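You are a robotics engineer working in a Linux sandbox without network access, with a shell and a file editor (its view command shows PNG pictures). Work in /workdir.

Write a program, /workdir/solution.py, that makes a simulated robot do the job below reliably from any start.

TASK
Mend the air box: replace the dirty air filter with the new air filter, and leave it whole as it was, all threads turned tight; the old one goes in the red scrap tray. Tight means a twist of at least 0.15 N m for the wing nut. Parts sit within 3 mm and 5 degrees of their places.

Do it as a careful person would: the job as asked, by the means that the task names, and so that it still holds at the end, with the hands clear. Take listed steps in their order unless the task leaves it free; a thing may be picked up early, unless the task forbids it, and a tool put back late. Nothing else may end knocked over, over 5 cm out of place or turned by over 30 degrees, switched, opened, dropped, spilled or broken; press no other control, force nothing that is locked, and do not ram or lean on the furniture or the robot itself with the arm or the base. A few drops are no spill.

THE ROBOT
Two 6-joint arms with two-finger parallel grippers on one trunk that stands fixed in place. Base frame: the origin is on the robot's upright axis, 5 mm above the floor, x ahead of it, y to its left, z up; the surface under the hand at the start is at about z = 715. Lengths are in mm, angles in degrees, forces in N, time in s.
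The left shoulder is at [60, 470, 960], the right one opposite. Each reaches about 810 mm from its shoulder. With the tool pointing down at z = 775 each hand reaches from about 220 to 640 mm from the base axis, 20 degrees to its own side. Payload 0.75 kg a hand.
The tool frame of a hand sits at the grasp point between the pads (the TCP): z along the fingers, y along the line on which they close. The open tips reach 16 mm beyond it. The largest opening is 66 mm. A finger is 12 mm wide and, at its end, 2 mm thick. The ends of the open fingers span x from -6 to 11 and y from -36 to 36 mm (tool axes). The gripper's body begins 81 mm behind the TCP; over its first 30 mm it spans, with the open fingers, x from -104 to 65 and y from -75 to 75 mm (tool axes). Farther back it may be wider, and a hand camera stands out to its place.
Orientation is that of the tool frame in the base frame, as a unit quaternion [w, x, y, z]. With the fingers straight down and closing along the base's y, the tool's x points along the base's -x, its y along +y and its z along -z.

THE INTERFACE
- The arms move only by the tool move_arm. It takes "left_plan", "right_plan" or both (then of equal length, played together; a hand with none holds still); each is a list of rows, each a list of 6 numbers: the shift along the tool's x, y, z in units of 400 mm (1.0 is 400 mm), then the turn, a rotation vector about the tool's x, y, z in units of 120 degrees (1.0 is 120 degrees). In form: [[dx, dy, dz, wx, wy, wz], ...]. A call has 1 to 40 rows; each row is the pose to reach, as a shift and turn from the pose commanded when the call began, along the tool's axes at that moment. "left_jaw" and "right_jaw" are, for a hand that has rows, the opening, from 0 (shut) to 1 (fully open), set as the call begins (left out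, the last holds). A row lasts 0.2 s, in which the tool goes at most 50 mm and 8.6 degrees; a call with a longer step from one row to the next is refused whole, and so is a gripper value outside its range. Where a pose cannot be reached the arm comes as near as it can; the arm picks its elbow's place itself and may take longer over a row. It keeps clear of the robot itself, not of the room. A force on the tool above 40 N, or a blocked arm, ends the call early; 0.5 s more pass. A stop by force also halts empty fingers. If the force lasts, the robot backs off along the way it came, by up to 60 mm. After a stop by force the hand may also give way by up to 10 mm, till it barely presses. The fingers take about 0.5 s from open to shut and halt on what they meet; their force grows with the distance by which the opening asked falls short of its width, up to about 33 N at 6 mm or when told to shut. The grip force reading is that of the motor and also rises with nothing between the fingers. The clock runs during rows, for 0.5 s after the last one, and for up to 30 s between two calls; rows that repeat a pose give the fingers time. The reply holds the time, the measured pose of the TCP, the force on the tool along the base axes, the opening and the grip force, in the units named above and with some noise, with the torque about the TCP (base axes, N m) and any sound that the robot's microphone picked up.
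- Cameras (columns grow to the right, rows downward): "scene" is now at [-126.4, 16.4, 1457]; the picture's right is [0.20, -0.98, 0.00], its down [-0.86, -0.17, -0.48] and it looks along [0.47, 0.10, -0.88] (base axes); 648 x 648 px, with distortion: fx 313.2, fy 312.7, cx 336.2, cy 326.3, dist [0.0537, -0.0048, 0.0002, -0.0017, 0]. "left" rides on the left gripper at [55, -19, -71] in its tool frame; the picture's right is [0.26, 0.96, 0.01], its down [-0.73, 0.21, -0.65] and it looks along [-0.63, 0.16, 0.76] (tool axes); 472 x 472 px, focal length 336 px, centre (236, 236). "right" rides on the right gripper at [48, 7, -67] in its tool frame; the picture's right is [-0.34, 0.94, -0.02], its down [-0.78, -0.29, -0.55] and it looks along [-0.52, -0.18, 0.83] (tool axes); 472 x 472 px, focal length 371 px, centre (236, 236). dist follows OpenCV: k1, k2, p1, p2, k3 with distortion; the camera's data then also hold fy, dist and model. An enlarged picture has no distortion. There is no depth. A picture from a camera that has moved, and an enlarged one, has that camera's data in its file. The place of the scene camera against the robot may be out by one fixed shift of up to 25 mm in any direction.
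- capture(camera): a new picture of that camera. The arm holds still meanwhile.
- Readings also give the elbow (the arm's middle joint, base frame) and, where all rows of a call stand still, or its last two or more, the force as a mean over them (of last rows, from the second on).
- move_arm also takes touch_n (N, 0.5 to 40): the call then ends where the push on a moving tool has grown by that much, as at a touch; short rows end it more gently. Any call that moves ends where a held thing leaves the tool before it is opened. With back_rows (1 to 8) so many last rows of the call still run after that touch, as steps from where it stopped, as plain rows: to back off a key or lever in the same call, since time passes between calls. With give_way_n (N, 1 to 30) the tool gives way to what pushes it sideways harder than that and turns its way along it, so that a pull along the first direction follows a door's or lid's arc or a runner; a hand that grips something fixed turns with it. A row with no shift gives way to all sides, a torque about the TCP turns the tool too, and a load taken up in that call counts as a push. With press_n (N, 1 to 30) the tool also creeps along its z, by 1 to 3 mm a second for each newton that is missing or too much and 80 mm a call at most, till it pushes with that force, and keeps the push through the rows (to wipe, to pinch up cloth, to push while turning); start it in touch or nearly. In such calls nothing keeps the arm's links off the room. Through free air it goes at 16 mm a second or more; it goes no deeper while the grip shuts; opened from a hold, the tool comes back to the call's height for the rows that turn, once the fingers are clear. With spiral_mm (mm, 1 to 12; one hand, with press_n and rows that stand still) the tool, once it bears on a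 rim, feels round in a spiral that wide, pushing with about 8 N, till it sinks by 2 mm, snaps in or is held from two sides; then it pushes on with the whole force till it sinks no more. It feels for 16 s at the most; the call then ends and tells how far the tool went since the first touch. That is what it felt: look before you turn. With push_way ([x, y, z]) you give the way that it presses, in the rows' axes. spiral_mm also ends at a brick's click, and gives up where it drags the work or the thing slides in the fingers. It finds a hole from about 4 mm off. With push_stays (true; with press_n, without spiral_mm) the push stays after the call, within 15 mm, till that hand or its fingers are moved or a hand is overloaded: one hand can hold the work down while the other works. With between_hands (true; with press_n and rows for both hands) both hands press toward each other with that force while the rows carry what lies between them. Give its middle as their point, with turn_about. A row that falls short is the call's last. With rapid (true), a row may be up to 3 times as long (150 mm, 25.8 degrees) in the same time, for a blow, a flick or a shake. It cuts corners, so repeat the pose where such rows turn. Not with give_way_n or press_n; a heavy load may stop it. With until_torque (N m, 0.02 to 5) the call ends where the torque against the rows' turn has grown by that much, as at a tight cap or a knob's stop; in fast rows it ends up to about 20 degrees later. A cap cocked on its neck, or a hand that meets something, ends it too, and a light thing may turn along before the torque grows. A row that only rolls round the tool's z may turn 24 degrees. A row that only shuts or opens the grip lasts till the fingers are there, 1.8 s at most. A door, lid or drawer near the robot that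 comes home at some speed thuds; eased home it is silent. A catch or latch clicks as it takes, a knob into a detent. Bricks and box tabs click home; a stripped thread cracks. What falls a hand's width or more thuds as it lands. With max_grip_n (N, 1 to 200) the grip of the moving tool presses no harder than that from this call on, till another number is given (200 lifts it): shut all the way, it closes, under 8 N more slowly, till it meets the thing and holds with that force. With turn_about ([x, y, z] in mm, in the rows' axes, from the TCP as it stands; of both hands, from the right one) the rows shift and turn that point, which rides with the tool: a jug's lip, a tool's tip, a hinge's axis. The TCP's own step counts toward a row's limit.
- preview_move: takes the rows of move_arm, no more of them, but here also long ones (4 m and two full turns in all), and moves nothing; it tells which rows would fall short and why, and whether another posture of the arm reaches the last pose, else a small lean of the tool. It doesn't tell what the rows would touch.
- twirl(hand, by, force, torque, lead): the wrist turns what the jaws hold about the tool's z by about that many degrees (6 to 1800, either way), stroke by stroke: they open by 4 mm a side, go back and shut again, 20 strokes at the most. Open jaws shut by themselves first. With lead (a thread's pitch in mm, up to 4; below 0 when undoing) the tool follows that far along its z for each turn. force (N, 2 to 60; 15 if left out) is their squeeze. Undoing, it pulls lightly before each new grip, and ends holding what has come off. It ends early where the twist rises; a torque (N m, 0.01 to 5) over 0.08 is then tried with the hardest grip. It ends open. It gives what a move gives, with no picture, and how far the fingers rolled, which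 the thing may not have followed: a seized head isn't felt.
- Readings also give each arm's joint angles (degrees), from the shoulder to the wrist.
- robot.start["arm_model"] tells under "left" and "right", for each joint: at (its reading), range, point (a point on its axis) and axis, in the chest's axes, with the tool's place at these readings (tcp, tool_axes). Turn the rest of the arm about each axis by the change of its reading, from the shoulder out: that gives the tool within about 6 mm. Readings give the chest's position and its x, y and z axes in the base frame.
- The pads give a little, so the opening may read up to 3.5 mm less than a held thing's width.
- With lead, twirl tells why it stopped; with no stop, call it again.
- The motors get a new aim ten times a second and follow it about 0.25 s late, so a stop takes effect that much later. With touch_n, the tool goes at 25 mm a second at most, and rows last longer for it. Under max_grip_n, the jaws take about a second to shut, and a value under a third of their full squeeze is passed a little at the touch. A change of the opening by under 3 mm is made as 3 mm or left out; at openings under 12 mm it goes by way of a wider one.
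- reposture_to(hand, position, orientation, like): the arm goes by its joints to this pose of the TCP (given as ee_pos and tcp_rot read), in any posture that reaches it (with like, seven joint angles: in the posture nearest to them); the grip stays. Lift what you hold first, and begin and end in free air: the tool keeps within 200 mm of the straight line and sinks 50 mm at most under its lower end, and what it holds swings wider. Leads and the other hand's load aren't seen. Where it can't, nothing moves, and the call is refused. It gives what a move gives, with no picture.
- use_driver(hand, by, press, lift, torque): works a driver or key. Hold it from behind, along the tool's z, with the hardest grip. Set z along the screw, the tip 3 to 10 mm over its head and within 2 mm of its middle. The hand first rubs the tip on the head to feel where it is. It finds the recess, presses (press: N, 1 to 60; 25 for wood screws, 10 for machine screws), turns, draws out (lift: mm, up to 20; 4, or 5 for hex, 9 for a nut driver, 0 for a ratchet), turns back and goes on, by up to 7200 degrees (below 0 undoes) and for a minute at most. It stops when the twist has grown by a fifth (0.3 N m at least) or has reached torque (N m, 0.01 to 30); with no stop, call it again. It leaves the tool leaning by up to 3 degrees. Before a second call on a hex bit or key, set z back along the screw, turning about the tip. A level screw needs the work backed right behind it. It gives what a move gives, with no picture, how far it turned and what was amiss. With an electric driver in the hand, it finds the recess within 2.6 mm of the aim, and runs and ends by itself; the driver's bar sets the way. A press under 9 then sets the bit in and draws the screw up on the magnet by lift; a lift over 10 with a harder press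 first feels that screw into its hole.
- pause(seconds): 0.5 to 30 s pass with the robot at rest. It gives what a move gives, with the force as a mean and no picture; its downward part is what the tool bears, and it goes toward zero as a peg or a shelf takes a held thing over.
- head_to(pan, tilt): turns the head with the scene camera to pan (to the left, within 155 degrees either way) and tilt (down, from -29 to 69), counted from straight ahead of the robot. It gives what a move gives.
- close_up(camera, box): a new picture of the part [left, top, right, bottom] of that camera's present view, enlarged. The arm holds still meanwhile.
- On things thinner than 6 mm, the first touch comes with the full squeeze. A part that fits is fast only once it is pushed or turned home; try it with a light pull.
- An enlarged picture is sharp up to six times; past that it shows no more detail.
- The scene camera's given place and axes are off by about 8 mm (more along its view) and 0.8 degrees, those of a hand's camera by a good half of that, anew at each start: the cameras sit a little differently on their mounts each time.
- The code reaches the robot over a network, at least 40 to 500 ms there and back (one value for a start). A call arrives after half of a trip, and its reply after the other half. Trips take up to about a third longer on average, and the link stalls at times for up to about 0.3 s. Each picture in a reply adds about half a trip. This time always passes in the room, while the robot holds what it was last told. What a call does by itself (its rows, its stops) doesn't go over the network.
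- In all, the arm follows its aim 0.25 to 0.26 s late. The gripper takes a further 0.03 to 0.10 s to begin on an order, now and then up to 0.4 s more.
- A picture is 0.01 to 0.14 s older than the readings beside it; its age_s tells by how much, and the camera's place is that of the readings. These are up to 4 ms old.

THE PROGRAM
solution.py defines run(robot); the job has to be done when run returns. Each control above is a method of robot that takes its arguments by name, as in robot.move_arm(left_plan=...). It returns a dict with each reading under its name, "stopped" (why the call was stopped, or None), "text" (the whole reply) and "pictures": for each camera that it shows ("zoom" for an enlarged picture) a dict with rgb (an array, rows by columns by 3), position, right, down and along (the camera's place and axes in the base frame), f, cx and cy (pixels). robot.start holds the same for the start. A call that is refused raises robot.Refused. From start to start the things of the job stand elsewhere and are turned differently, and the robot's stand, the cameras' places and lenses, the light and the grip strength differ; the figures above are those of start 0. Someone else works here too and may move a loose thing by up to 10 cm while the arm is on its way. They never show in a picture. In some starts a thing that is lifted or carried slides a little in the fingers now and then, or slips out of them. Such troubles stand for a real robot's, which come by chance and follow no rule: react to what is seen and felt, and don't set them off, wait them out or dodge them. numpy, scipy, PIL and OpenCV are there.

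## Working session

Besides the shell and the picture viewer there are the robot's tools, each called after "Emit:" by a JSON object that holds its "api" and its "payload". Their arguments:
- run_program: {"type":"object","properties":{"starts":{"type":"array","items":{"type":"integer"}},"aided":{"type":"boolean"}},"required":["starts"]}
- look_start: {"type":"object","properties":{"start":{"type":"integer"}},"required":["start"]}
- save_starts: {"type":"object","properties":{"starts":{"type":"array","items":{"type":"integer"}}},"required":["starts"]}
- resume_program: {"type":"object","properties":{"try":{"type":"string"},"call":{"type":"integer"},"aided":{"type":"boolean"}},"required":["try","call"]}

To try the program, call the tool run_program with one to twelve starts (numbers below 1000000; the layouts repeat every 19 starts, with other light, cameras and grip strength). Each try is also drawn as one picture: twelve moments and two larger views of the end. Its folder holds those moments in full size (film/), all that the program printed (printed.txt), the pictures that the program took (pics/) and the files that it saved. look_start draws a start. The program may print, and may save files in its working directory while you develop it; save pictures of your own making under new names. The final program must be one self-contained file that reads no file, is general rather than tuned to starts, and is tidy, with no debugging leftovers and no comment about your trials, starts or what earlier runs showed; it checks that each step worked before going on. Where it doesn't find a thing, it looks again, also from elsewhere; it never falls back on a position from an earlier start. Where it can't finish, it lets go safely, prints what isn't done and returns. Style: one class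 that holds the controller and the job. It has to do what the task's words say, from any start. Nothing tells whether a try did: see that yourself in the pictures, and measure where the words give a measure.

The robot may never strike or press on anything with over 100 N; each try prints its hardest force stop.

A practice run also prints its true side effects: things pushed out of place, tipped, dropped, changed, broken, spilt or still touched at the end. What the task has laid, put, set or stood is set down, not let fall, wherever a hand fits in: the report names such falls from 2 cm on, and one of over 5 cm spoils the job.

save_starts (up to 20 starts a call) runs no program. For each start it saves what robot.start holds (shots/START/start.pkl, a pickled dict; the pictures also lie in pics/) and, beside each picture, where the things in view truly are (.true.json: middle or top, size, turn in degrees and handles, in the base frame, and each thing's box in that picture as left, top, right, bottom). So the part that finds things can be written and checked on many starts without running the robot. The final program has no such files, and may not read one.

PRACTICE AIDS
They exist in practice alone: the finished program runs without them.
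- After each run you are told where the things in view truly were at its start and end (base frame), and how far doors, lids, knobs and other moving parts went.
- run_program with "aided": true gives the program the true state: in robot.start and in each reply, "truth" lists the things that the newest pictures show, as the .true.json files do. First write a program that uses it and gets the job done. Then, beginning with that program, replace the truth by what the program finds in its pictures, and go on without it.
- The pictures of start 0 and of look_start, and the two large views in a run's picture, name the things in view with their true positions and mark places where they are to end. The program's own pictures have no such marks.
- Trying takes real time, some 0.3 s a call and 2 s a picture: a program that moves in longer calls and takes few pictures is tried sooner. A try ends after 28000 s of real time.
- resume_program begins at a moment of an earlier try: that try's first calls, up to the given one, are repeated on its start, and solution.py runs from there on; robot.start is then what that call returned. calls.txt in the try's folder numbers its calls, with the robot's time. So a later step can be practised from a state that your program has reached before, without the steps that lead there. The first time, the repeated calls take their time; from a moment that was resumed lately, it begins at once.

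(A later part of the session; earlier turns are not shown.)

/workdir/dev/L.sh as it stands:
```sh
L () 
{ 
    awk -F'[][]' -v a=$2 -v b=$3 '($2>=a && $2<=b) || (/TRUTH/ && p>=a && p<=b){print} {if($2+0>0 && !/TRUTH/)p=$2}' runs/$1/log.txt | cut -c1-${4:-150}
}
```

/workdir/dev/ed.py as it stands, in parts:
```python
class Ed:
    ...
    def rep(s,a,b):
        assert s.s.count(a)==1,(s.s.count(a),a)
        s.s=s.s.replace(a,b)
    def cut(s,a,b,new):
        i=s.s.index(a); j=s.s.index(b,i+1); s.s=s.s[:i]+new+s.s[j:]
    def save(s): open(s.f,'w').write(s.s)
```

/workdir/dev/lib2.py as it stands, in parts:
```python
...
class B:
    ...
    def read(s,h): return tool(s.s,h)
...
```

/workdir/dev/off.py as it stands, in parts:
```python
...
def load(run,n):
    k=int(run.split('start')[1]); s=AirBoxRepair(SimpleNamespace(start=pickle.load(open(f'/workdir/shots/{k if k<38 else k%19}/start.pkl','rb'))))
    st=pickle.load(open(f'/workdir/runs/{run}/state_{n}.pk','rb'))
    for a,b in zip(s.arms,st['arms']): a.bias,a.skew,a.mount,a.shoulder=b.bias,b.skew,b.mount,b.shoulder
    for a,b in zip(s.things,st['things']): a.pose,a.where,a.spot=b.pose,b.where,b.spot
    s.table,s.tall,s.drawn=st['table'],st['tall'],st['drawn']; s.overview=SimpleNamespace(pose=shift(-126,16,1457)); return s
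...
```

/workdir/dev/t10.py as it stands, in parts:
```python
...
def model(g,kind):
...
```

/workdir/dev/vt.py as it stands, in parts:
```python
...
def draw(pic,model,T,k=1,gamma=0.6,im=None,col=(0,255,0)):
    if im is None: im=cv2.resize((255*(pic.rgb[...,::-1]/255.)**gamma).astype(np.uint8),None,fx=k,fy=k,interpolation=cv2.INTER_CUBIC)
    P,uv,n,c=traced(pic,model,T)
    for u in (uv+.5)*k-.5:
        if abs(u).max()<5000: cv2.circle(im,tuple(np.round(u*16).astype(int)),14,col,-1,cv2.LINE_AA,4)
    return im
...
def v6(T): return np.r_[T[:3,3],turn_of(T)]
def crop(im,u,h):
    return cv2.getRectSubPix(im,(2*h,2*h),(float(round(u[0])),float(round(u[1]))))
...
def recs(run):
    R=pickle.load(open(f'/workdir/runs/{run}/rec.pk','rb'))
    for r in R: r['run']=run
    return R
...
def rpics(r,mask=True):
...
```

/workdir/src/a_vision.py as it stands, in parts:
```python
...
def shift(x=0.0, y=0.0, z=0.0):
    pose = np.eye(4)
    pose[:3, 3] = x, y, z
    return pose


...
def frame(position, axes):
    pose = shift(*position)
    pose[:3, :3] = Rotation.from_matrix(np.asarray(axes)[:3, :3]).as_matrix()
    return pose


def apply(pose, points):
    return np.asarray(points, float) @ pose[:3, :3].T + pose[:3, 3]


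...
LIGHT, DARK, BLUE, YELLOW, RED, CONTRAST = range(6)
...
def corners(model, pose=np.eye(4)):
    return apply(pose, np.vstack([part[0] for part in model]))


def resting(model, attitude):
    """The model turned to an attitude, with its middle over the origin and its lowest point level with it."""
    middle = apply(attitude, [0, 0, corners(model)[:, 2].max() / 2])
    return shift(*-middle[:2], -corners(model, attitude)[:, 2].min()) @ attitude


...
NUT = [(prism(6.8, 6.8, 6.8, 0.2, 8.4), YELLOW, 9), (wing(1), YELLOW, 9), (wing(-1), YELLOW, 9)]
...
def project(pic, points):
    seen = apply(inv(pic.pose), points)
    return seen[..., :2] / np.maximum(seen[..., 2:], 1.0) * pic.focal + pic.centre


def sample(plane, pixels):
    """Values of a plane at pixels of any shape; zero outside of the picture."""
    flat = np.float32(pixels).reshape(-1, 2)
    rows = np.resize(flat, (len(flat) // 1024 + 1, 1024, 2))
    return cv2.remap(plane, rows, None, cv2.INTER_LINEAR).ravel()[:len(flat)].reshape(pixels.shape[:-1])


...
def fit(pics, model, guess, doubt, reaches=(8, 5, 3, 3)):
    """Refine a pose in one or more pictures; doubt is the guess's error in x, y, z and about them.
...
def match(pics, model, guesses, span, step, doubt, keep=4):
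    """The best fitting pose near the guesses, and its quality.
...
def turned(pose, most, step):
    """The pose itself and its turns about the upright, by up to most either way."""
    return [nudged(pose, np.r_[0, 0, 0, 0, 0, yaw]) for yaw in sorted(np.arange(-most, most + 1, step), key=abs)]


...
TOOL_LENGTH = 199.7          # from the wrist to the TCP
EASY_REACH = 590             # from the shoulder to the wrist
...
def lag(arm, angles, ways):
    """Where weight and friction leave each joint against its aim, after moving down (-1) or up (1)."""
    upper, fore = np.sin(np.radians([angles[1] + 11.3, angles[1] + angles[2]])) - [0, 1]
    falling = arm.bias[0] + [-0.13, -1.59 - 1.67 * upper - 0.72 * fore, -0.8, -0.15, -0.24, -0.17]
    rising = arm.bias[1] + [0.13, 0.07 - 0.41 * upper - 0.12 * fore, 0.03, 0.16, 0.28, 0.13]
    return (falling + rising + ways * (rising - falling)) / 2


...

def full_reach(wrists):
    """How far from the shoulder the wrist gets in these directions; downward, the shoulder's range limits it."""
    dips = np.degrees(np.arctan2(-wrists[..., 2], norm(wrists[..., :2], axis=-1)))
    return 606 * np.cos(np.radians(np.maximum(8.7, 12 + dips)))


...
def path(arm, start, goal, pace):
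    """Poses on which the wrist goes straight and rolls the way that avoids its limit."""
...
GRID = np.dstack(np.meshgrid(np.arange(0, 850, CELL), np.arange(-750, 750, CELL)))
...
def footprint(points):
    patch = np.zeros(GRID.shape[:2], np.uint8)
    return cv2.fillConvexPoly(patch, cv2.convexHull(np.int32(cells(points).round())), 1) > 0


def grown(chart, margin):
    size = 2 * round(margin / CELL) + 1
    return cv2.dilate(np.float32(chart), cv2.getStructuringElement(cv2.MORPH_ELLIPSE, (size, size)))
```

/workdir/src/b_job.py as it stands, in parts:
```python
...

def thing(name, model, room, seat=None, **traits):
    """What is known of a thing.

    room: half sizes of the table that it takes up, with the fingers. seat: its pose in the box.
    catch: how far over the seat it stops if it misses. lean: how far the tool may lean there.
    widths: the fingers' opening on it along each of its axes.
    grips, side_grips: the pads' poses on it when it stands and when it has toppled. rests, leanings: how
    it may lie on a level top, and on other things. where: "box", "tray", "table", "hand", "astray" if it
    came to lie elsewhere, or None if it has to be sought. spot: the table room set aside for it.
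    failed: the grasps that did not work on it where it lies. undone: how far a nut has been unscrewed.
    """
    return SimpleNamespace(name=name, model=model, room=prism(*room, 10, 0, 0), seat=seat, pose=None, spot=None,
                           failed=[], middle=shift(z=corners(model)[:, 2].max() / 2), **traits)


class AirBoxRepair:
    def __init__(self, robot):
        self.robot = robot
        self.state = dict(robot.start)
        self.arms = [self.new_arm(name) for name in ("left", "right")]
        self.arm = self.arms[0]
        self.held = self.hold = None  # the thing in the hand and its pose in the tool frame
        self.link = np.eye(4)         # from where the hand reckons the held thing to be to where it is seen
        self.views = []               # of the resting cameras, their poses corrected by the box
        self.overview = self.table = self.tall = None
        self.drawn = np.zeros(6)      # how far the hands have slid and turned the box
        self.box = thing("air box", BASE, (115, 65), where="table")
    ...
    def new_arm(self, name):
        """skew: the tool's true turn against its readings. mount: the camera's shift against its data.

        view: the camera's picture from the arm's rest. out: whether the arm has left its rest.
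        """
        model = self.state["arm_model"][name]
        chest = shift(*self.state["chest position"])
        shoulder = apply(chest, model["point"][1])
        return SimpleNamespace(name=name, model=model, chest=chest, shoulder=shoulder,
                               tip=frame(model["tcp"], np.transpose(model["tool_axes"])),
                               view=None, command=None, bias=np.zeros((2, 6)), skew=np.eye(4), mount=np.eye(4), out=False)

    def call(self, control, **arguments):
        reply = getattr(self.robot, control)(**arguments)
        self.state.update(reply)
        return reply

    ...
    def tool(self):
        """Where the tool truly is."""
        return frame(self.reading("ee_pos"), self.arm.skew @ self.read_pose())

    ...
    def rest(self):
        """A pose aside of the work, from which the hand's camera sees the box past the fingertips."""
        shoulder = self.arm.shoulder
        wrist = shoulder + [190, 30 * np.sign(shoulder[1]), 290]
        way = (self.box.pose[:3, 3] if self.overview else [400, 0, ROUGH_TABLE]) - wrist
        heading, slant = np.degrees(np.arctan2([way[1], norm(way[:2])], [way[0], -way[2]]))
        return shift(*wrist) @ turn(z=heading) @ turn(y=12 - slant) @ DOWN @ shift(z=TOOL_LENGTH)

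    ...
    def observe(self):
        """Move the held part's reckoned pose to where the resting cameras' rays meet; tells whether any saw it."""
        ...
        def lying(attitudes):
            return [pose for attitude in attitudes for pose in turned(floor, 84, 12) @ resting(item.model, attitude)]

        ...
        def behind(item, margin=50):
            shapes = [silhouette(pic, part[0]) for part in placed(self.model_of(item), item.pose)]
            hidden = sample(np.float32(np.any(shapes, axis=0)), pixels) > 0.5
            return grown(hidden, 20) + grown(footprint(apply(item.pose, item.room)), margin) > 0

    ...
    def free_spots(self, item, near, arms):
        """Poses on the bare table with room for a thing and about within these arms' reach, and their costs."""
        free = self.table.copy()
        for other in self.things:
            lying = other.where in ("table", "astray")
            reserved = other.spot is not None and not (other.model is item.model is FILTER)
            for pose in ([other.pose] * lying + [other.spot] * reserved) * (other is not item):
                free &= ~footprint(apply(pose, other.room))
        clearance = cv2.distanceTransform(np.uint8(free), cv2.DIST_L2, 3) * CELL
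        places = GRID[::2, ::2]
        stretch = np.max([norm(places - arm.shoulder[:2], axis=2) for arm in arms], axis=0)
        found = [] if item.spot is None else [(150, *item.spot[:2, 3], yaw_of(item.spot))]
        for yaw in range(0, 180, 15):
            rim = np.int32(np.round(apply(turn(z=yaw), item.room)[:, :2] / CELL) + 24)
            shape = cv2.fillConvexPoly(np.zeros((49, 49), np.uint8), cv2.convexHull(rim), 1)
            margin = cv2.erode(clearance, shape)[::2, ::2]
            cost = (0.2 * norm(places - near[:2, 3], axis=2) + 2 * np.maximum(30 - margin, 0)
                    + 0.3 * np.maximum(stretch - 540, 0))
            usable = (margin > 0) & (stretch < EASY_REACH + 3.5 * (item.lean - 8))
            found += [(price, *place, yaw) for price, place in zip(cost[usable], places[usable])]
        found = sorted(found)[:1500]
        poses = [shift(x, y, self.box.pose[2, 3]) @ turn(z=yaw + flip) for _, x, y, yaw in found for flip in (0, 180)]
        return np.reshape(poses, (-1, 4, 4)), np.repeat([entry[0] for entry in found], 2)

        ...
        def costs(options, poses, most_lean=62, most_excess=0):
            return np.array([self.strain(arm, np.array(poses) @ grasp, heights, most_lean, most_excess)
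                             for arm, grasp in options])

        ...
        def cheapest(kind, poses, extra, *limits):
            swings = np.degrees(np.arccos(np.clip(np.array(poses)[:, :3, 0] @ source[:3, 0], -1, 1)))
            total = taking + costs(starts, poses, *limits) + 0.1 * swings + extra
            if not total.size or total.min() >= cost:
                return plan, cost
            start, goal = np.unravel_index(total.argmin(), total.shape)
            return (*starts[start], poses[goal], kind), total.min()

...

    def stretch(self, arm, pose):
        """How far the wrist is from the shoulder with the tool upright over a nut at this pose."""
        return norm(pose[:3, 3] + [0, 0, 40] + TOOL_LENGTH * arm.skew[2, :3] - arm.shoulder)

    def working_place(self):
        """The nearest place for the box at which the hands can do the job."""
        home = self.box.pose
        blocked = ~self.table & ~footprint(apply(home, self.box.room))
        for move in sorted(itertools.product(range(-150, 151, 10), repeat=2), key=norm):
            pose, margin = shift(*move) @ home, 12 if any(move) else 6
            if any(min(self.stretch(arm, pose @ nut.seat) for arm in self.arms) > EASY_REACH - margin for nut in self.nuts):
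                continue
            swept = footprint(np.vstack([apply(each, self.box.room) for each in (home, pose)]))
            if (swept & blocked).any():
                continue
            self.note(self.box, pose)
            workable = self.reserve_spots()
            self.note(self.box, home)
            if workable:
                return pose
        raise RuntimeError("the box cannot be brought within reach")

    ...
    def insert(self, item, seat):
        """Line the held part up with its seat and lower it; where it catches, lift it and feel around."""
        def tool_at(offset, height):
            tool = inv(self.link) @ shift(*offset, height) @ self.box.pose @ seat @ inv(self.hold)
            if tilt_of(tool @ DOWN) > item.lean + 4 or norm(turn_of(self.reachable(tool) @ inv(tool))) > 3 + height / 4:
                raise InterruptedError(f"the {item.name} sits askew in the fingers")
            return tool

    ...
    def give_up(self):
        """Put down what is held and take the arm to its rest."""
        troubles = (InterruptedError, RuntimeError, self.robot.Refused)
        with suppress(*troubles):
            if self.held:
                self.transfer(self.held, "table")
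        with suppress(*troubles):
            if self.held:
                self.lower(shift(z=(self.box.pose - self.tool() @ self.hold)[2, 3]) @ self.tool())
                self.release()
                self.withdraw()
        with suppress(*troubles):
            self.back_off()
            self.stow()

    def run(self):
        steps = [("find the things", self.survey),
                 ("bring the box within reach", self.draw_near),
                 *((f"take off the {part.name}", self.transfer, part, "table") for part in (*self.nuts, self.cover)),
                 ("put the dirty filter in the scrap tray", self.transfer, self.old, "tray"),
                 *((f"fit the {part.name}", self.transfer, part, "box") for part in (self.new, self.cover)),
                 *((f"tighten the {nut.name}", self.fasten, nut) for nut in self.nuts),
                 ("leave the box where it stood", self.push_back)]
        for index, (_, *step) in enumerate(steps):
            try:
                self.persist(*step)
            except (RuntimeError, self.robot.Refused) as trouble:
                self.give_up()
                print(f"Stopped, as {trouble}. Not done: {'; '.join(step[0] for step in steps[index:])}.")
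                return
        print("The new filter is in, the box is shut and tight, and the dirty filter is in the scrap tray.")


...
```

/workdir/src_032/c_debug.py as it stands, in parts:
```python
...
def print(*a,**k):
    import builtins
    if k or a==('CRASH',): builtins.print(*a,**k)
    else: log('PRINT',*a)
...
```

```bash
cd /workdir && for s in 57 61; do awk '/insert second/{p=1} /screw_on second/{p=0} p' runs/033_start$s/log.txt | grep -v "  #" | cut -c1-130 | awk '/observe/{o=$0;next} /lower/{print o; print; next} /sight_hold/{next} {print}'; done; grep -B6 -A4 "passed its limit" runs/033_start51/log.txt | cut -c1-150
```

```text
[834] insert second wing nut right t 1306.3
[851]   observe True [0.1 -0.3 7.5 -179.9 0.3] true [0.1 1.2 6.1 1 1] link [0.4 -2.5 -0.3]
[853]   lower 3.7 xy [1.3 1] [4.6, 6.9, 12.0]
[867]   observe True [-0.2 -0.6 7.6 -179.7 0.1] true [-0.2 5.4 7.1 26 5] link [3.3 -7 -0.1]
[869]   lower 5.0 xy [-0.3 1.3] [3.0, 6.7, 16.9]
[881]   observe False [-0.1 -0.4 7.7 179.7 0.3] true [0.9 0.5 7.1 4 3] link [-0.8 -2.4 -0.4]
[883]   lower 3.6 xy [0.4 0.1] [2.1, 1.4, 13.7]
[890]   observe False [1.5 -0.5 7.5 179.8 0.3] true [1.6 -0.1 7.1 -1 2] link [-0.8 -2.4 -0.4]
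[892]   lower 3.3 xy [-0.6 -0.2] [-1.0, 1.0, 11.1]
[899]   observe False [1.9 0.6 7.9 -179.9 0.3] true [2.3 0.6 6.1 -1 1] link [-0.8 -2.4 -0.4]
[900]   lower 6.0 xy [0.8 0.5] [1.9, 4.8, 11.4]
[907]   observe False [-0.1 1.3 8 -180 0.3] true [1.5 1.3 6.1 -1 1] link [-0.8 -2.4 -0.4]
[909]   lower 5.4 xy [-0.3 -0.7] [-9.2, -18.2, 12.8]
[921]   settle poor [1.4 -0.4 1.5 0.4 0.3 0]
[926]   observe True [-1.3 0.9 7.5 180 0.2] true [-0.7 3.3 5.1 -2 1] link [1.9 -3.1 -0.2]
[927]   lower 6.2 xy [0.6 0.4] [3.2, 5.7, 14.3]
[940]   observe True [-1 -0.3 7.2 -179.5 0.2] true [-0.6 1.9 5.1 -2 1] link [1.3 -3.2 -0.2]
[941]   lower 6.7 xy [-0.2 1.3] [1.1, 3.1, 11.3]
[949]   observe True [0.2 -1.1 7.9 179.6 0.1] true [-0.4 -1 6.1 -1 1] link [1.2 -1.3 -0.6]
[951]   lower 1.3 xy [-0.8 1.2] [1.8, 3.7, 7.1]
[915] insert second wing nut left t 1554.1
[946]   observe True [0.1 0.3 8.1 -165.3 0.2] true [1.4 -0.6 7.1 16 0] link [-1.8 0.4 0.3]
[948]   lower 5.9 xy [2.1 -2.4] [4.7, -6.7, 11.7]
[960]   settle poor [-0.3 -0.9 -2.4 -0.1 -0.1 0]
[962]   observe True [0.3 -0.9 10.6 -165.3 0.2] true [1.9 -1.9 10.1 16 2] link [-2 -0.2 0.5]
[965]   lower 6.0 xy [1.1 -1.7] [-2.0, 2.2, 10.7]
[980]   observe True [0 -0.2 8.6 -165.2 0.4] true [1.4 -0.6 8.1 16 2] link [-1.9 0 0.4]
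[982]   lower 4.6 xy [-0.2 -0.9] [-0.7, -0.6, 12.5]
[991]   observe True [1.3 -0.5 8.1 -165.3 0.3] true [3.2 -1.4 7.1 16 2] link [-1.6 -0.2 0.4]
[993]   lower 5.7 xy [1.3 -1.5] [3.3, -2.7, 11.6]
[1005]   observe True [1 1.1 7.6 -165.1 0.1] true [2.7 -0.1 7.1 16 2] link [-1.5 0.1 0.4]
[1007]   lower 4.3 xy [1.2 0.9] [2.0, -0.7, 9.6]
[1011] !! transfer InterruptedError('the second wing nut sits askew in the fingers') 
      TRUTH [('black air box', [392.0, 53.0, 771.0], -156.0, 0), ('new air filter', [391.0, 53.0, 767.0], 26.0, 0), ('grey air box
[1011] PRINT Starting over, as the second wing nut sits askew in the fingers.
[1011] fasten second wing nut left t 1689.7
[1011] transfer second wing nut box left t 1689.7
[1022]   route second wing nut left lean 13 [330 160 724.9 30 0] table
[1023] set_down second wing nut table left t 1711.8
[1010]   observe True [2.4 0.1 5.3 -173.2 11.6] true [5.3 1 4.1 13 13] link [-1.7 0.2 -0.2]
[1033]   lower 1.1 xy [0.6 0] [-7.5, 10.1, 10.7]
[1037] fasten second wing nut left t 1737.6
[1037] transfer second wing nut box left t 1737.6
[1049]   route second wing nut left lean 0 [335.2 29.5 810.9 39.3 0] box
[1050] close_in second wing nut 33.5 left t 1764.4
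[1065]   grip 12.6 27.9 [335.4 165.4 744.1]
[1066] insert second wing nut left t 1791.9
[1080]   observe True [-0.2 0.3 9 14.7 0.4] true [1.4 -0.6 8.1 15 1] link [-1.2 0.5 0.5]
[1082]   lower 0.7 xy [-0.6 0.6] [0.9, -3.0, 6.1]
[1149] persist left t 1604.9
[1149] slide_box left t 1604.9
[1152]   #327 sight_airbox l q 0.95 [403.2 104 715.2 138.5 0.6] chg [1.6 -3.2 0.7 -0.6 0.3 -0.5] 
[1152] close_in air box left t 1616.9
[1154]   #328 sight_airbox l q 0.90 [404.8 107.1 714.2 138.8 0.6] chg [0.7 1.2 -0.9 0.3 -0.5 0.3] 
[1156]   #329 sight_airbox l q 0.85 [403.8 105.5 714.5 138.3 0.1] chg [0.6 -0.7 0.1 -0.1 -0.1 -0.5] 
[1167]   TEXT stopped in row 5 (left hand): the force on the tool passed its limit at 40 N (the readings are from after the stop); the commanded pose 
[1173]   #330 sight_airbox l q 0.88 [452.1 54.4 714.7 139.2 0.6] chg [-1.2 0.5 0.3 0 0.6 2.6] 
[1177] PRINT The new filter is in, the box is shut and tight, and the dirty filter is in the scrap tray.
[1177] END real 1967 cpu 157
```

```bash
cd /workdir && . dev/L.sh; L 033_start57 834 884 120 | grep -v "wfit_box"; cd runs/033_start57; ls | grep -c jpg
```

```text
[834] insert second wing nut right t 1306.3
[837]   #249 sight_hold_secondnu r q 0.84 [3.8 -0.2 17.7 0.1 179.9] chg [0.3 -0.2 -0.6 0 0.1 0.1] 
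[837]   sight_hold True [3.9 -0.2 -0.8] tilt [0 -0.1]
[838]   #251 watch_nut_secondnu s q 0.65 [293.8 -48 846.4 -139.1 0.2] chg [0.7 -2.9 0 0 0 -0.1] 
[838]   #252 wfit_nut s q 0.89 [293.8 -48 846.4 -139.3 0.2] chg [0 0 0 0 0 -0.2] 
[838]   #253 wfit_stud s q 0.77 [292.2 -44.9 797.1 41.3 0] chg [0 -0.5 0 0 0 0] 
[839]   #255 watch_nut_secondnu l q 0.47 [294.2 -49.1 846.4 -138.7 0.2] chg [1.1 -3.9 0 0 0 0.3] 
[839]   #256 wfit_nut l q 0.66 [293.5 -48.3 846.4 -138.8 0.2] chg [-0.7 0.8 0 0 0 -0.1] 
[839]   #257 wfit_stud l q 0.57 [291.9 -44.4 797.1 41.2 0] chg [0.1 0.2 0 0 0 0] 
[839]   observe True [-0.9 -3.2 43.6 179.6 0.3] true [-1 -3.1 42.1 0 1] link [0.6 -2.4 0.3]
[850]   #259 watch_nut_secondnu s q 0.61 [292.2 -44.6 811.3 -138.8 0.1] chg [-0.5 -0.2 0 0 0 -0.1] 
[850]   #260 wfit_nut s q 0.83 [292.1 -44.5 811.3 -138.8 0.1] chg [-0.1 0 0 0 0 0.1] 
[850]   #261 wfit_stud s q 0.00 [292.2 -44.4 797.1 41.2 0] chg [0 0 0 0 0 0] 
[851]   #263 watch_nut_secondnu l q 0.50 [292.6 -44.2 811.3 -138.1 0.1] chg [-0.1 0.2 0 0 0 0.6] 
[851]   #264 wfit_nut l q 0.74 [291.9 -43.3 811.3 -138.3 0.1] chg [-0.7 0.9 0 0 0 -0.2] 
[851]   #265 wfit_stud l q 0.38 [291.9 -44.6 797.1 41.2 0] chg [0.1 0 0 0 0 0] 
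[851]   observe True [0.1 -0.3 7.5 -179.9 0.3] true [0.1 1.2 6.1 1 1] link [0.4 -2.5 -0.3]
[853]   lower 3.7 xy [1.3 1] [4.6, 6.9, 12.0]
[854]   #266 sight_hold_secondnu r q 0.47 [3.8 -0.2 17.7 -0.9 180] chg [0 0.1 0 0 0.1 -0.9] 
[854]   #267 sight_hold_secondnu r q 0.70 [1.3 -2 24.5 -1.6 170.6] chg [-2.5 -1.9 6.8 0.2 9.4 -0.7] 
[854]   sight_hold True [-1.8 -2 6.3] tilt [0.2 9.4]
[855]   #269 watch_nut_secondnu s q 0.60 [293.9 -39.9 799.9 -136.9 9] chg [-2.8 3 0 0 0 0] 
[855]   #270 wfit_nut s q 0.49 [294 -40.4 799.9 -137.1 9] chg [0.1 -0.5 0 0 0 -0.2] 
[856]   #272 watch_nut_secondnu l q 0.48 [297 -36.6 799.9 -136.5 9] chg [0.3 6.3 0 0 0 0.4] 
[856]   #273 wfit_nut l q 0.05 [296.2 -36.7 799.9 -136.1 9] chg [-0.9 -0.2 0 0 0 0.4] 
[856]   observe False [4.4 -1.8 -3.2 -178.2 9] true [-0.5 0.4 1.1 27 5] link [0.4 -2.5 -0.3]
[859]   #275 watch_nut_secondnu s q 0.44 [295.2 -48.1 810.9 -138.5 0.2] chg [2.7 -3.8 0 0 0 0] 
[859]   #276 wfit_nut s q 0.63 [295.2 -48.1 810.9 -138.3 0.2] chg [0 0 0 0 0 0.2] 
[859]   #277 wfit_stud s q 0.00 [292.2 -44.3 797.1 41.2 0] chg [0 0 0 0 0 0] 
[860]   #279 watch_nut_secondnu l q 0.34 [293.1 -42.6 810.9 -138.8 0.2] chg [0.5 1.8 0 0 0 -0.2] 
[860]   #280 wfit_nut l q 0.00 [293.1 -42.6 810.9 -138.8 0.2] chg [0 0 0 0 0 0] 
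[860]   observe True [-0.4 -4.6 7.9 -179.6 0.2] true [-1.3 1.1 7.1 26 5] link [2.8 -6.3 -0.1]
[866]   #282 watch_nut_secondnu s q 0.49 [292.5 -44.9 810.7 -138.7 0] chg [0.5 -0.5 0 0 0 0.1] 
[866]   #283 wfit_nut s q 0.65 [292.5 -45 810.7 -138.4 0] chg [0.1 -0.1 0 0 0 0.3] 
[866]   #284 wfit_stud s q 0.00 [292.2 -44.4 797.1 41.2 0] chg [0 0 0 0 0 0] 
[867]   #286 watch_nut_secondnu l q 0.42 [290.7 -36.6 810.7 -138.2 0] chg [-1.2 7.7 0 0 0 0.7] 
[867]   #287 wfit_nut l q 0.00 [290.9 -36.7 810.7 -138.2 0] chg [0.1 -0.1 0 0 0 0] 
[867]   observe True [-0.2 -0.6 7.6 -179.7 0.1] true [-0.2 5.4 7.1 26 5] link [3.3 -7 -0.1]
[869]   lower 5.0 xy [-0.3 1.3] [3.0, 6.7, 16.9]
[870]   #288 sight_hold_secondnu r q 0.90 [4.7 -1.2 16.9 -19.2 178.1] chg [0.9 -0.9 -0.8 0.3 -1.8 -19.2] 
[870]   sight_hold True [5.3 -1.2 -1.6] tilt [0 -1.9]
[871]   #290 watch_nut_secondnu s q 0.62 [288.4 -39.6 808.9 -119.8 2.1] chg [-3.5 4.7 0 0 0 -0.1] 
[871]   #291 wfit_nut s q 0.82 [288.3 -39.6 808.9 -120.2 2.1] chg [0 0 0 0 0 -0.4] 
[871]   #292 wfit_stud s q 0.00 [292.2 -44.3 797.1 41.3 0] chg [0 0 0 0 0 0] 
[872]   #294 watch_nut_secondnu l q 0.64 [290.1 -36.6 808.9 -118.8 2.1] chg [-1.7 7.7 0 0 0 0.8] 
[872]   #295 wfit_nut l q 0.28 [288.7 -36.8 808.9 -118.5 2.1] chg [-1.4 -0.2 0 0 0 0.3] 
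[872]   observe True [0.3 5.8 5.6 -161.4 2.2] true [0.4 7.6 5.1 23 5] link [0 -2.6 -0.3]
[876]   #297 watch_nut_secondnu s q 0.58 [293.6 -43.6 811.4 -138.9 0.1] chg [1.6 1 0 0 0 -0.1] 
[876]   #298 wfit_nut s q 0.00 [293.6 -43.6 811.4 -138.9 0.1] chg [0 0 0 0 0 0] 
[877]   #300 watch_nut_secondnu l q 0.40 [290.7 -44.4 811.4 -138.7 0.1] chg [-1.3 0.2 0 0 0 0.2] 
[877]   #301 wfit_nut l q 0.67 [290.7 -44.2 811.4 -138.4 0.1] chg [0 0.1 0 0 0 0.2] 
[877]   #302 wfit_stud l q 0.22 [291.9 -44.4 797.1 41.1 0] chg [0.1 0 0 0 0 0] 
[877]   observe True [-0.8 0.8 8.2 -179.7 0.1] true [0.8 2 7.1 4 3] link [-0.8 -2.4 -0.4]
[880]   #304 watch_nut_secondnu s q 0.64 [294.8 -44 810.8 -139 0.3] chg [2.4 0.8 0 0 0 0] 
[880]   #305 wfit_nut s q 0.00 [294.8 -44 810.8 -139 0.3] chg [0 0 0 0 0 0] 
[881]   #307 watch_nut_secondnu l q 0.48 [294.9 -43 810.8 -138.7 0.3] chg [2.5 1.9 0 0 0 0.3] 
[881]   #308 wfit_nut l q 0.00 [294.9 -43 810.8 -138.7 0.3] chg [0 0 0 0 0 0] 
[881]   observe False [-0.1 -0.4 7.7 179.7 0.3] true [0.9 0.5 7.1 4 3] link [-0.8 -2.4 -0.4]
[883]   lower 3.6 xy [0.4 0.1] [2.1, 1.4, 13.7]
[884]   #309 sight_hold_secondnu r q 0.84 [4.6 -0.2 16.9 -23.5 179.5] chg [-0.1 0.9 0 0 2.4 -4.4] 
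[884]   sight_hold True [4.5 -0.3 -1.6] tilt [-0.1 0.5]
430
```

```bash
cd /workdir && cat > /tmp/t.py <<'E'
import sys; sys.path.insert(0,'/workdir/dev')
from vt import *
R=recs('033_start57'); ims=[]
for n in (249,266,288,309):
    r=R[n]; ps=rpics(r); T,q=match(ps,NUT,turned(R[249]['T'],35,5),4,1.5,[3,1,3,.3,2,4]); print(n,q,v6(T@inv(R[249]['T'])))
    T2,q2=match(ps,NUT,[shift(z=z)@g for z in (0,-3) for g in turned(R[249]['T'],35,5)],4,1.5,[3,1,3,2,2,4]); print('  ',q2,v6(T2@inv(R[249]['T'])))
    im=draw(ps[0],NUT,T,2); draw(ps[0],NUT,T2,2,im=im,col=(0,0,255)); ims.append(crop(im,2*project(ps[0],apply(T,[0,0,8])),190))
cv2.imwrite('/workdir/pics/m.png',np.hstack(ims))
E
python3 /tmp/t.py
```

```text
249 0.84210527 [ 0.04  0.01 -0.08 -0.01  0.07  0.02]
   0.84210527 [ 0.02 -0.   -0.06 -0.11  0.04  0.01]
266 0.47368422 [-0.06  0.12  0.04  0.    0.12 -0.92]
   0.5 [ 0.06  0.15 -0.08  0.05 -0.05 -0.78]
288 0.9 [  1.76   0.33  -0.9    0.33  -1.75 -19.21]
   0.9047619 [  1.67   0.34  -0.57   0.99  -1.89 -19.33]
309 0.8888889 [  1.42   1.97  -1.44  -0.18   0.83 -24.86]
   0.8333333 [  1.38   1.93  -1.39  -0.16   0.85 -24.74]
```

View /workdir/pics/m.png

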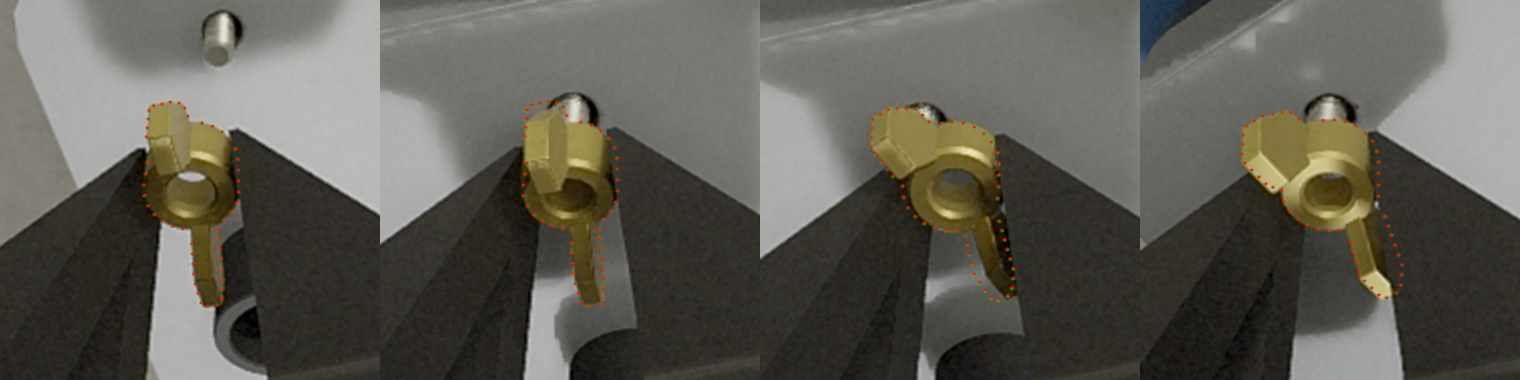

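```bash
cd /workdir && grep -h "PRINT Starting\|PRINT Stopped" runs/02[5-9]_*/log.txt runs/03*/log.txt | sed 's/^\[[0-9]*\] PRINT //' | cut -c1-70 | sort | uniq -c | sort -rn; grep -l "nut slipped" runs/*/log.txt; grep -il "crack" runs/*/log.txt; grep "slipped" runs/0[123]*/log.txt | grep '!!' | cut -c6-110
```

```text
     17 Starting over, as the fingers met something at the new filter.
     13 Starting over, as the air box is not where it was.
      9 Starting over, as the fingers met something at the second wing nut.
      8 Starting over, as the arm was stopped: stopped in row 4 (left hand): t
      6 Starting over, as the fingers met something at the first wing nut.
      6 Starting over, as the cover sits askew in the fingers.
      4 Starting over, as the second wing nut is not where it was.
      3 Starting over, as the arm was stopped: stopped in row 5 (left hand): t
      2 Stopped, as there is no way to take the new filter to the box. Not don
      2 Stopped, as it failed too often. Not done: tighten the first wing nut;
      2 Stopped, as cannot find the cover. Not done: fit the cover; tighten th
      2 Starting over, as the new filter slipped out of the fingers.
      2 Starting over, as the new filter is not where it was.
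      2 Starting over, as the first wing nut is not where it was.
      2 Starting over, as the fingers missed the new filter.
      2 Starting over, as the fingers met something at the air box.
      2 Starting over, as the cover slipped out of the fingers.
      2 Starting over, as the arm was stopped: stopped in row 6 (left hand): t
      2 Starting over, as something lies where the new filter was to go.
      1 Stopped, as there is no way to take the cover to the box. Not done: fi
      1 Stopped, as it failed too often. Not done: tighten the second wing nut
      1 Stopped, as it failed too often. Not done: fit the new filter; fit the
      1 Stopped, as it failed too often. Not done: fit the cover; tighten the 
      1 Stopped, as it failed too often. Not done: find the things; bring the 
      1 Starting over, as the second wing nut sits askew in the fingers.
      1 Starting over, as the second wing nut lies otherwise than planned for.
      1 Starting over, as the new filter sits askew in the fingers.
      1 Starting over, as the new filter lies otherwise than planned for.
      1 Starting over, as the new filter has moved.
      1 Starting over, as the dirty filter slipped out of the fingers.
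      1 Starting over, as the dirty filter has moved.
      1 Starting over, as the cover lies otherwise than planned for.
      1 Starting over, as the cover is not where it was.
      1 Starting over, as the cover does not go into its seat.
      1 Starting over, as the arm was stopped: stopped in row 7 (left hand): t
      1 Starting over, as the arm was stopped: stopped in row 6 (right hand): 
      1 Starting over, as the arm was stopped: stopped in row 4 (right hand): 
      1 Starting over, as the arm was stopped: stopped in row 20 (left hand): 
      1 Starting over, as the arm was stopped: stopped in row 1 (right hand): 
      1 Starting over, as the air box has moved.
      1 Starting over, as something lies where the second wing nut was to go.
018_start4/log.txt:[360] !! transfer InterruptedError('the dirty filter slipped out of the fingers') 
018_start5/log.txt:[492] !! transfer InterruptedError('the cover slipped out of the fingers') 
027_start14/log.txt:[562] !! transfer InterruptedError('the cover slipped out of the fingers') 
027_start16/log.txt:[432] !! transfer InterruptedError('the dirty filter slipped out of the fingers') 
030_start21/log.txt:[509] !! transfer InterruptedError('the cover slipped out of the fingers') 
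031_start42/log.txt:[441] !! transfer InterruptedError('the new filter slipped out of the fingers') 
031_start42/log.txt:[515] !! transfer InterruptedError('the new filter slipped out of the fingers') 
033_start51/log.txt:[382] !! transfer InterruptedError('the cover slipped out of the fingers') 
```

```bash
cd /workdir && cat src/a_vision.py src/b_job.py > /tmp/final.py; wc -l /tmp/final.py; python3 -m pyflakes /tmp/final.py 2>&1 | head; python3 - <<'E'
import ast,re
s=open('/tmp/final.py').read(); t=ast.parse(s)
names=[n.name for n in ast.walk(t) if isinstance(n,ast.FunctionDef)]+[x.id for n in t.body if isinstance(n,ast.Assign) for tg in n.targets for x in ast.walk(tg) if isinstance(x,ast.Name)]
print([n for n in set(names) if len(re.findall(r'\b'+n+r'\b',s))<2])
for f in ast.walk(t):
    if isinstance(f,ast.FunctionDef):
        st={x.id for x in ast.walk(f) if isinstance(x,ast.Name) and isinstance(x.ctx,ast.Store)}|{a.arg for a in f.args.args}
        ld={x.id for x in ast.walk(f) if isinstance(x,ast.Name) and isinstance(x.ctx,ast.Load)}
        if st-ld-{'_'}: print(f.name,st-ld)
E
awk 'length>120{print FILENAME":"FNR": "$0}' src/a_vision.py src/b_job.py | cut -c5-
```

```text
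1626 /tmp/final.py
python3.13: No module named pyflakes
['__init__']
stretch {'self'}
a_vision.py:163:                           centre=np.array([data["cx"], data["cy"]]) - 0.5, pose=frame(data["position"], axes), fix=np.eye(4))
a_vision.py:173:     return SimpleNamespace(**{**vars(pic), "pose": change @ pic.pose, "fix": change @ pic.fix, "clear": pic.clear.copy()})
b_job.py:18: HAND = np.array([[x, y, z] for z, xs, ys in ((16, (5,), (-30, 30)), (-20, (-12, 18), (-45, 45)), (-55, (70,), (-25, 25)),
b_job.py:85:                                view=None, command=None, bias=np.zeros((2, 6)), skew=np.eye(4), mount=np.eye(4), out=False)
b_job.py:269:         reply = self.call("close_up", camera=view.camera, box=[int(edge) for edge in (*(middle - half), *(middle + half))])
b_job.py:356:         guesses = [shift(z=rise) @ pose for rise in rises for pose in turned(item.pose, spin, 15 if item.model is NUT else 6)]
b_job.py:528:             return pose, max(quality, np.median([fit([pic], model, pose, [2] * 6, (12, 8, 5, 3))[1] for pic in pics]) - 0.12)
b_job.py:543:                     ways = [shift(*((place - pose) @ item.middle)[:3, 3]) @ pose for pose in lying(item.rests + item.leanings)]
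b_job.py:584:         shades = cv2.GaussianBlur(np.dstack([sample(pic.planes[cue], pixels) for cue in (LIGHT, RED, BLUE)]), (0, 0), 0.8)
b_job.py:593:         hull = footprint(np.vstack([GRID[bare], *(apply(item.pose, item.room)[:, :2] for item in (self.box, self.new))]))
b_job.py:599:         """A chart of how high things reach; for planning, with large strange things and with things yet to be parked."""
b_job.py:622:         excess = np.maximum(norm(wrists + [0, 0, 20], axis=1) - EASY_REACH, norm(wrists, axis=1) + 3 - full_reach(wrists))
b_job.py:699:             spots, extra = (np.concatenate(each) for each in zip(*(self.free_spots(item, source, [arm]) for arm in self.arms)))
b_job.py:709:             plan, cost = cheapest("table", spots, extra + (0 if giving is None else (giving + costs(onward, spots)).min(0)))
b_job.py:720:                   for yaw in range(0, 360, 15) for rest in item.rests if abs(y) + 23 * abs(np.sin(np.radians(yaw))) < 24]
b_job.py:746:             if any(min(self.stretch(arm, pose @ nut.seat) for arm in self.arms) > EASY_REACH - margin for nut in self.nuts):
b_job.py:831:         target = shift(z=corners(item.model, goal)[:, 2].min() - corners(item.model, target @ self.hold)[:, 2].min()) @ target
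b_job.py:868:                 if not self.observe() or abs((self.tool() - tool_at(offset, height)) @ self.hold @ foot)[:2].max() < tolerance:
```

```bash
cd /workdir && cat > /tmp/e.py <<'E'
import sys; sys.path.insert(0,'/workdir/dev')
from ed import Ed
e=Ed('a_vision.py')
e.rep('''pose=frame(data["position"], axes), fix=np.eye(4))''','''pose=frame(data["position"], axes),
                          fix=np.eye(4))''')
e.rep('''    return SimpleNamespace(**{**vars(pic), "pose": change @ pic.pose, "fix": change @ pic.fix, "clear": pic.clear.copy()})''',
'''    return SimpleNamespace(**dict(vars(pic), pose=change @ pic.pose, fix=change @ pic.fix, clear=pic.clear.copy()))''')
e.rep('''    return shift(*-middle[:2], -corners(model, attitude)[:, 2].min()) @ attitude''','''    return shift(*-middle[:2], -lowest(model, attitude)) @ attitude''')
e.rep('''def resting(model, attitude):''','''def lowest(model, pose):
    return corners(model, pose)[:, 2].min()


def resting(model, attitude):''')
e.rep('''def full_reach(wrists):''','''def stretch(arm, pose):
    """How far the wrist is from the shoulder with the tool upright over a nut at this pose."""
    return norm(pose[:3, 3] + [0, 0, 40] + TOOL_LENGTH * arm.skew[2, :3] - arm.shoulder)


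def full_reach(wrists):''')
e.save()
e=Ed('b_job.py')
e.cut('HAND = np.array(','\n\ndef thing','''HAND = np.array([[x, y, z] for z, xs, ys in (  # fingertips, fingers, camera and body, in the tool frame
    (16, (5,), (-30, 30)), (-20, (-12, 18), (-45, 45)), (-55, (70,), (-25, 25)),
    (-81, (-104, -50, 0, 65), (-75, -25, 25, 75))) for x in xs for y in ys])
''')
e.rep('''class AirBoxRepair:
''','''class AirBoxRepair:
    """The controller and the job. A step raises InterruptedError to be begun anew, RuntimeError to give up."""

''')
e.rep('''np.transpose(model["tool_axes"])),
                               view=None, command=None, bias=np.zeros((2, 6)), skew=np.eye(4), mount=np.eye(4), out=False)''','''np.transpose(model["tool_axes"])), view=None, out=False,
                               command=None, bias=np.zeros((2, 6)), skew=np.eye(4), mount=np.eye(4))''')
e.rep('''mount: the camera's shift against its data.

        view: the camera's picture from the arm's rest. out: whether the arm has left its rest.
''','''mount: the camera's true pose against its data.

        view: the camera's picture from the arm's rest. out: whether the arm has left its rest.
        command: the pose last commanded. bias: what has been learnt about the joints' lag.
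''')
e.rep('''        reply = self.call("close_up", camera=view.camera, box=[int(edge) for edge in (*(middle - half), *(middle + half))])''',
'''        reply = self.call("close_up", camera=view.camera, box=np.r_[middle - half, middle + half].astype(int).tolist())''')
e.rep('''        guesses = [shift(z=rise) @ pose for rise in rises for pose in turned(item.pose, spin, 15 if item.model is NUT else 6)]''',
'''        turns = turned(item.pose, spin, 15 if item.model is NUT else 6)
        guesses = [shift(z=rise) @ pose for rise in rises for pose in turns]''')
e.rep('''            return pose, max(quality, np.median([fit([pic], model, pose, [2] * 6, (12, 8, 5, 3))[1] for pic in pics]) - 0.12)''',
'''            alone = [fit([pic], model, pose, [2] * 6, (12, 8, 5, 3))[1] for pic in pics]
            return pose, max(quality, np.median(alone) - 0.12)''')
e.rep('''@ pose for pose in lying(item.rests + item.leanings)]''','''@ pose
                            for pose in lying(item.rests + item.leanings)]''')
e.rep('''        shades = cv2.GaussianBlur(np.dstack([sample(pic.planes[cue], pixels) for cue in (LIGHT, RED, BLUE)]), (0, 0), 0.8)''',
'''        shades = np.dstack([sample(pic.planes[cue], pixels) for cue in (LIGHT, RED, BLUE)])
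        shades = cv2.GaussianBlur(shades, (0, 0), 0.8)''')
e.rep('''        hull = footprint(np.vstack([GRID[bare], *(apply(item.pose, item.room)[:, :2] for item in (self.box, self.new))]))
        self.table = bare | hull & (behind(self.box) | (grown(footprint(apply(self.new.pose, self.new.room)), 25) > 0))''',
'''        box_room, filter_room = (apply(item.pose, item.room)[:, :2] for item in (self.box, self.new))
        hull = footprint(np.vstack([GRID[bare], box_room, filter_room]))
        self.table = bare | hull & (behind(self.box) | (grown(footprint(filter_room), 25) > 0))''')
e.rep('''"""A chart of how high things reach; for planning, with large strange things and with things yet to be parked."""''','''"""A chart of how high things reach; for planning, with large strange things and the cover once parked."""''')
e.rep('''        excess = np.maximum(norm(wrists + [0, 0, 20], axis=1) - EASY_REACH, norm(wrists, axis=1) + 3 - full_reach(wrists))''',
'''        excess = np.maximum(norm(wrists + [0, 0, 20], axis=1) - EASY_REACH,
                            norm(wrists, axis=1) + 3 - full_reach(wrists))''')
e.rep('''            spots, extra = (np.concatenate(each) for each in zip(*(self.free_spots(item, source, [arm]) for arm in self.arms)))''',
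'''            spots, extra = map(np.concatenate, zip(*(self.free_spots(item, source, [arm]) for arm in self.arms)))''')
e.rep('''            plan, cost = cheapest("table", spots, extra + (0 if giving is None else (giving + costs(onward, spots)).min(0)))''',
'''            further = 0 if giving is None else (giving + costs(onward, spots)).min(0)
            plan, cost = cheapest("table", spots, extra + further)''')
e.rep('''                  for yaw in range(0, 360, 15) for rest in item.rests if abs(y)''','''                  for yaw in range(0, 360, 15) for rest in item.rests
                  if abs(y)''')
e.cut('    def stretch(self, arm, pose):','    def working_place','')
e.s=e.s.replace('self.stretch(','stretch(')
e.rep('''        stretch = np.max([norm(places''','''        distance = np.max([norm(places''')
e.rep('np.maximum(stretch - 540, 0)','np.maximum(distance - 540, 0)')
e.rep('(stretch < EASY_REACH + 3.5','(distance < EASY_REACH + 3.5')
e.rep('''            if any(min(stretch(arm, pose @ nut.seat) for arm in self.arms) > EASY_REACH - margin for nut in self.nuts):''','''            if max(min(stretch(arm, pose @ nut.seat) for arm in self.arms) for nut in self.nuts) > EASY_REACH - margin:''')
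e.rep('''shift(z=corners(item.model, goal)[:, 2].min() - corners(item.model, target @ self.hold)[:, 2].min()) @ target''','''shift(z=lowest(item.model, goal) - lowest(item.model, target @ self.hold)) @ target''')
e.rep('''                if not self.observe() or abs((self.tool() - tool_at(offset, height)) @ self.hold @ foot)[:2].max() < tolerance:
                    return''','''                if not self.observe():
                    return
                if abs((self.tool() - tool_at(offset, height)) @ self.hold @ foot)[:2].max() < tolerance:
                    return''')
e.rep('''            except (RuntimeError, self.robot.Refused) as trouble:
''','''            except (RuntimeError, ValueError, cv2.error, self.robot.Refused) as trouble:
''')
e.rep("troubles = (InterruptedError, RuntimeError, self.robot.Refused)","troubles = (InterruptedError, RuntimeError, ValueError, cv2.error, self.robot.Refused)")
e.save()
E
python3 /tmp/e.py && ./mk.sh; awk 'length>120{print FILENAME":"FNR": "$0}' src/a_vision.py src/b_job.py; python3 - <<'E'
import pickle
R=pickle.load(open('/workdir/runs/033_start30/rec.pk','rb'))
for t in R[-1]['truth']:
    if 'nut' in t['name']: print(t)
E
```

```text
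{'name': 'wing nut', 'centre': [439.0, -117.0, 805.0], 'size': [31.0, 14.0, 17.0], 'yaw': -173.0, 'tilt': 0, 'foot_top_z': [797.0, 814.0]}
{'name': 'wing nut', 'centre': [413.0, -243.0, 805.0], 'size': [31.0, 14.0, 17.0], 'yaw': 173.0, 'tilt': 0, 'foot_top_z': [797.0, 814.0]}
```

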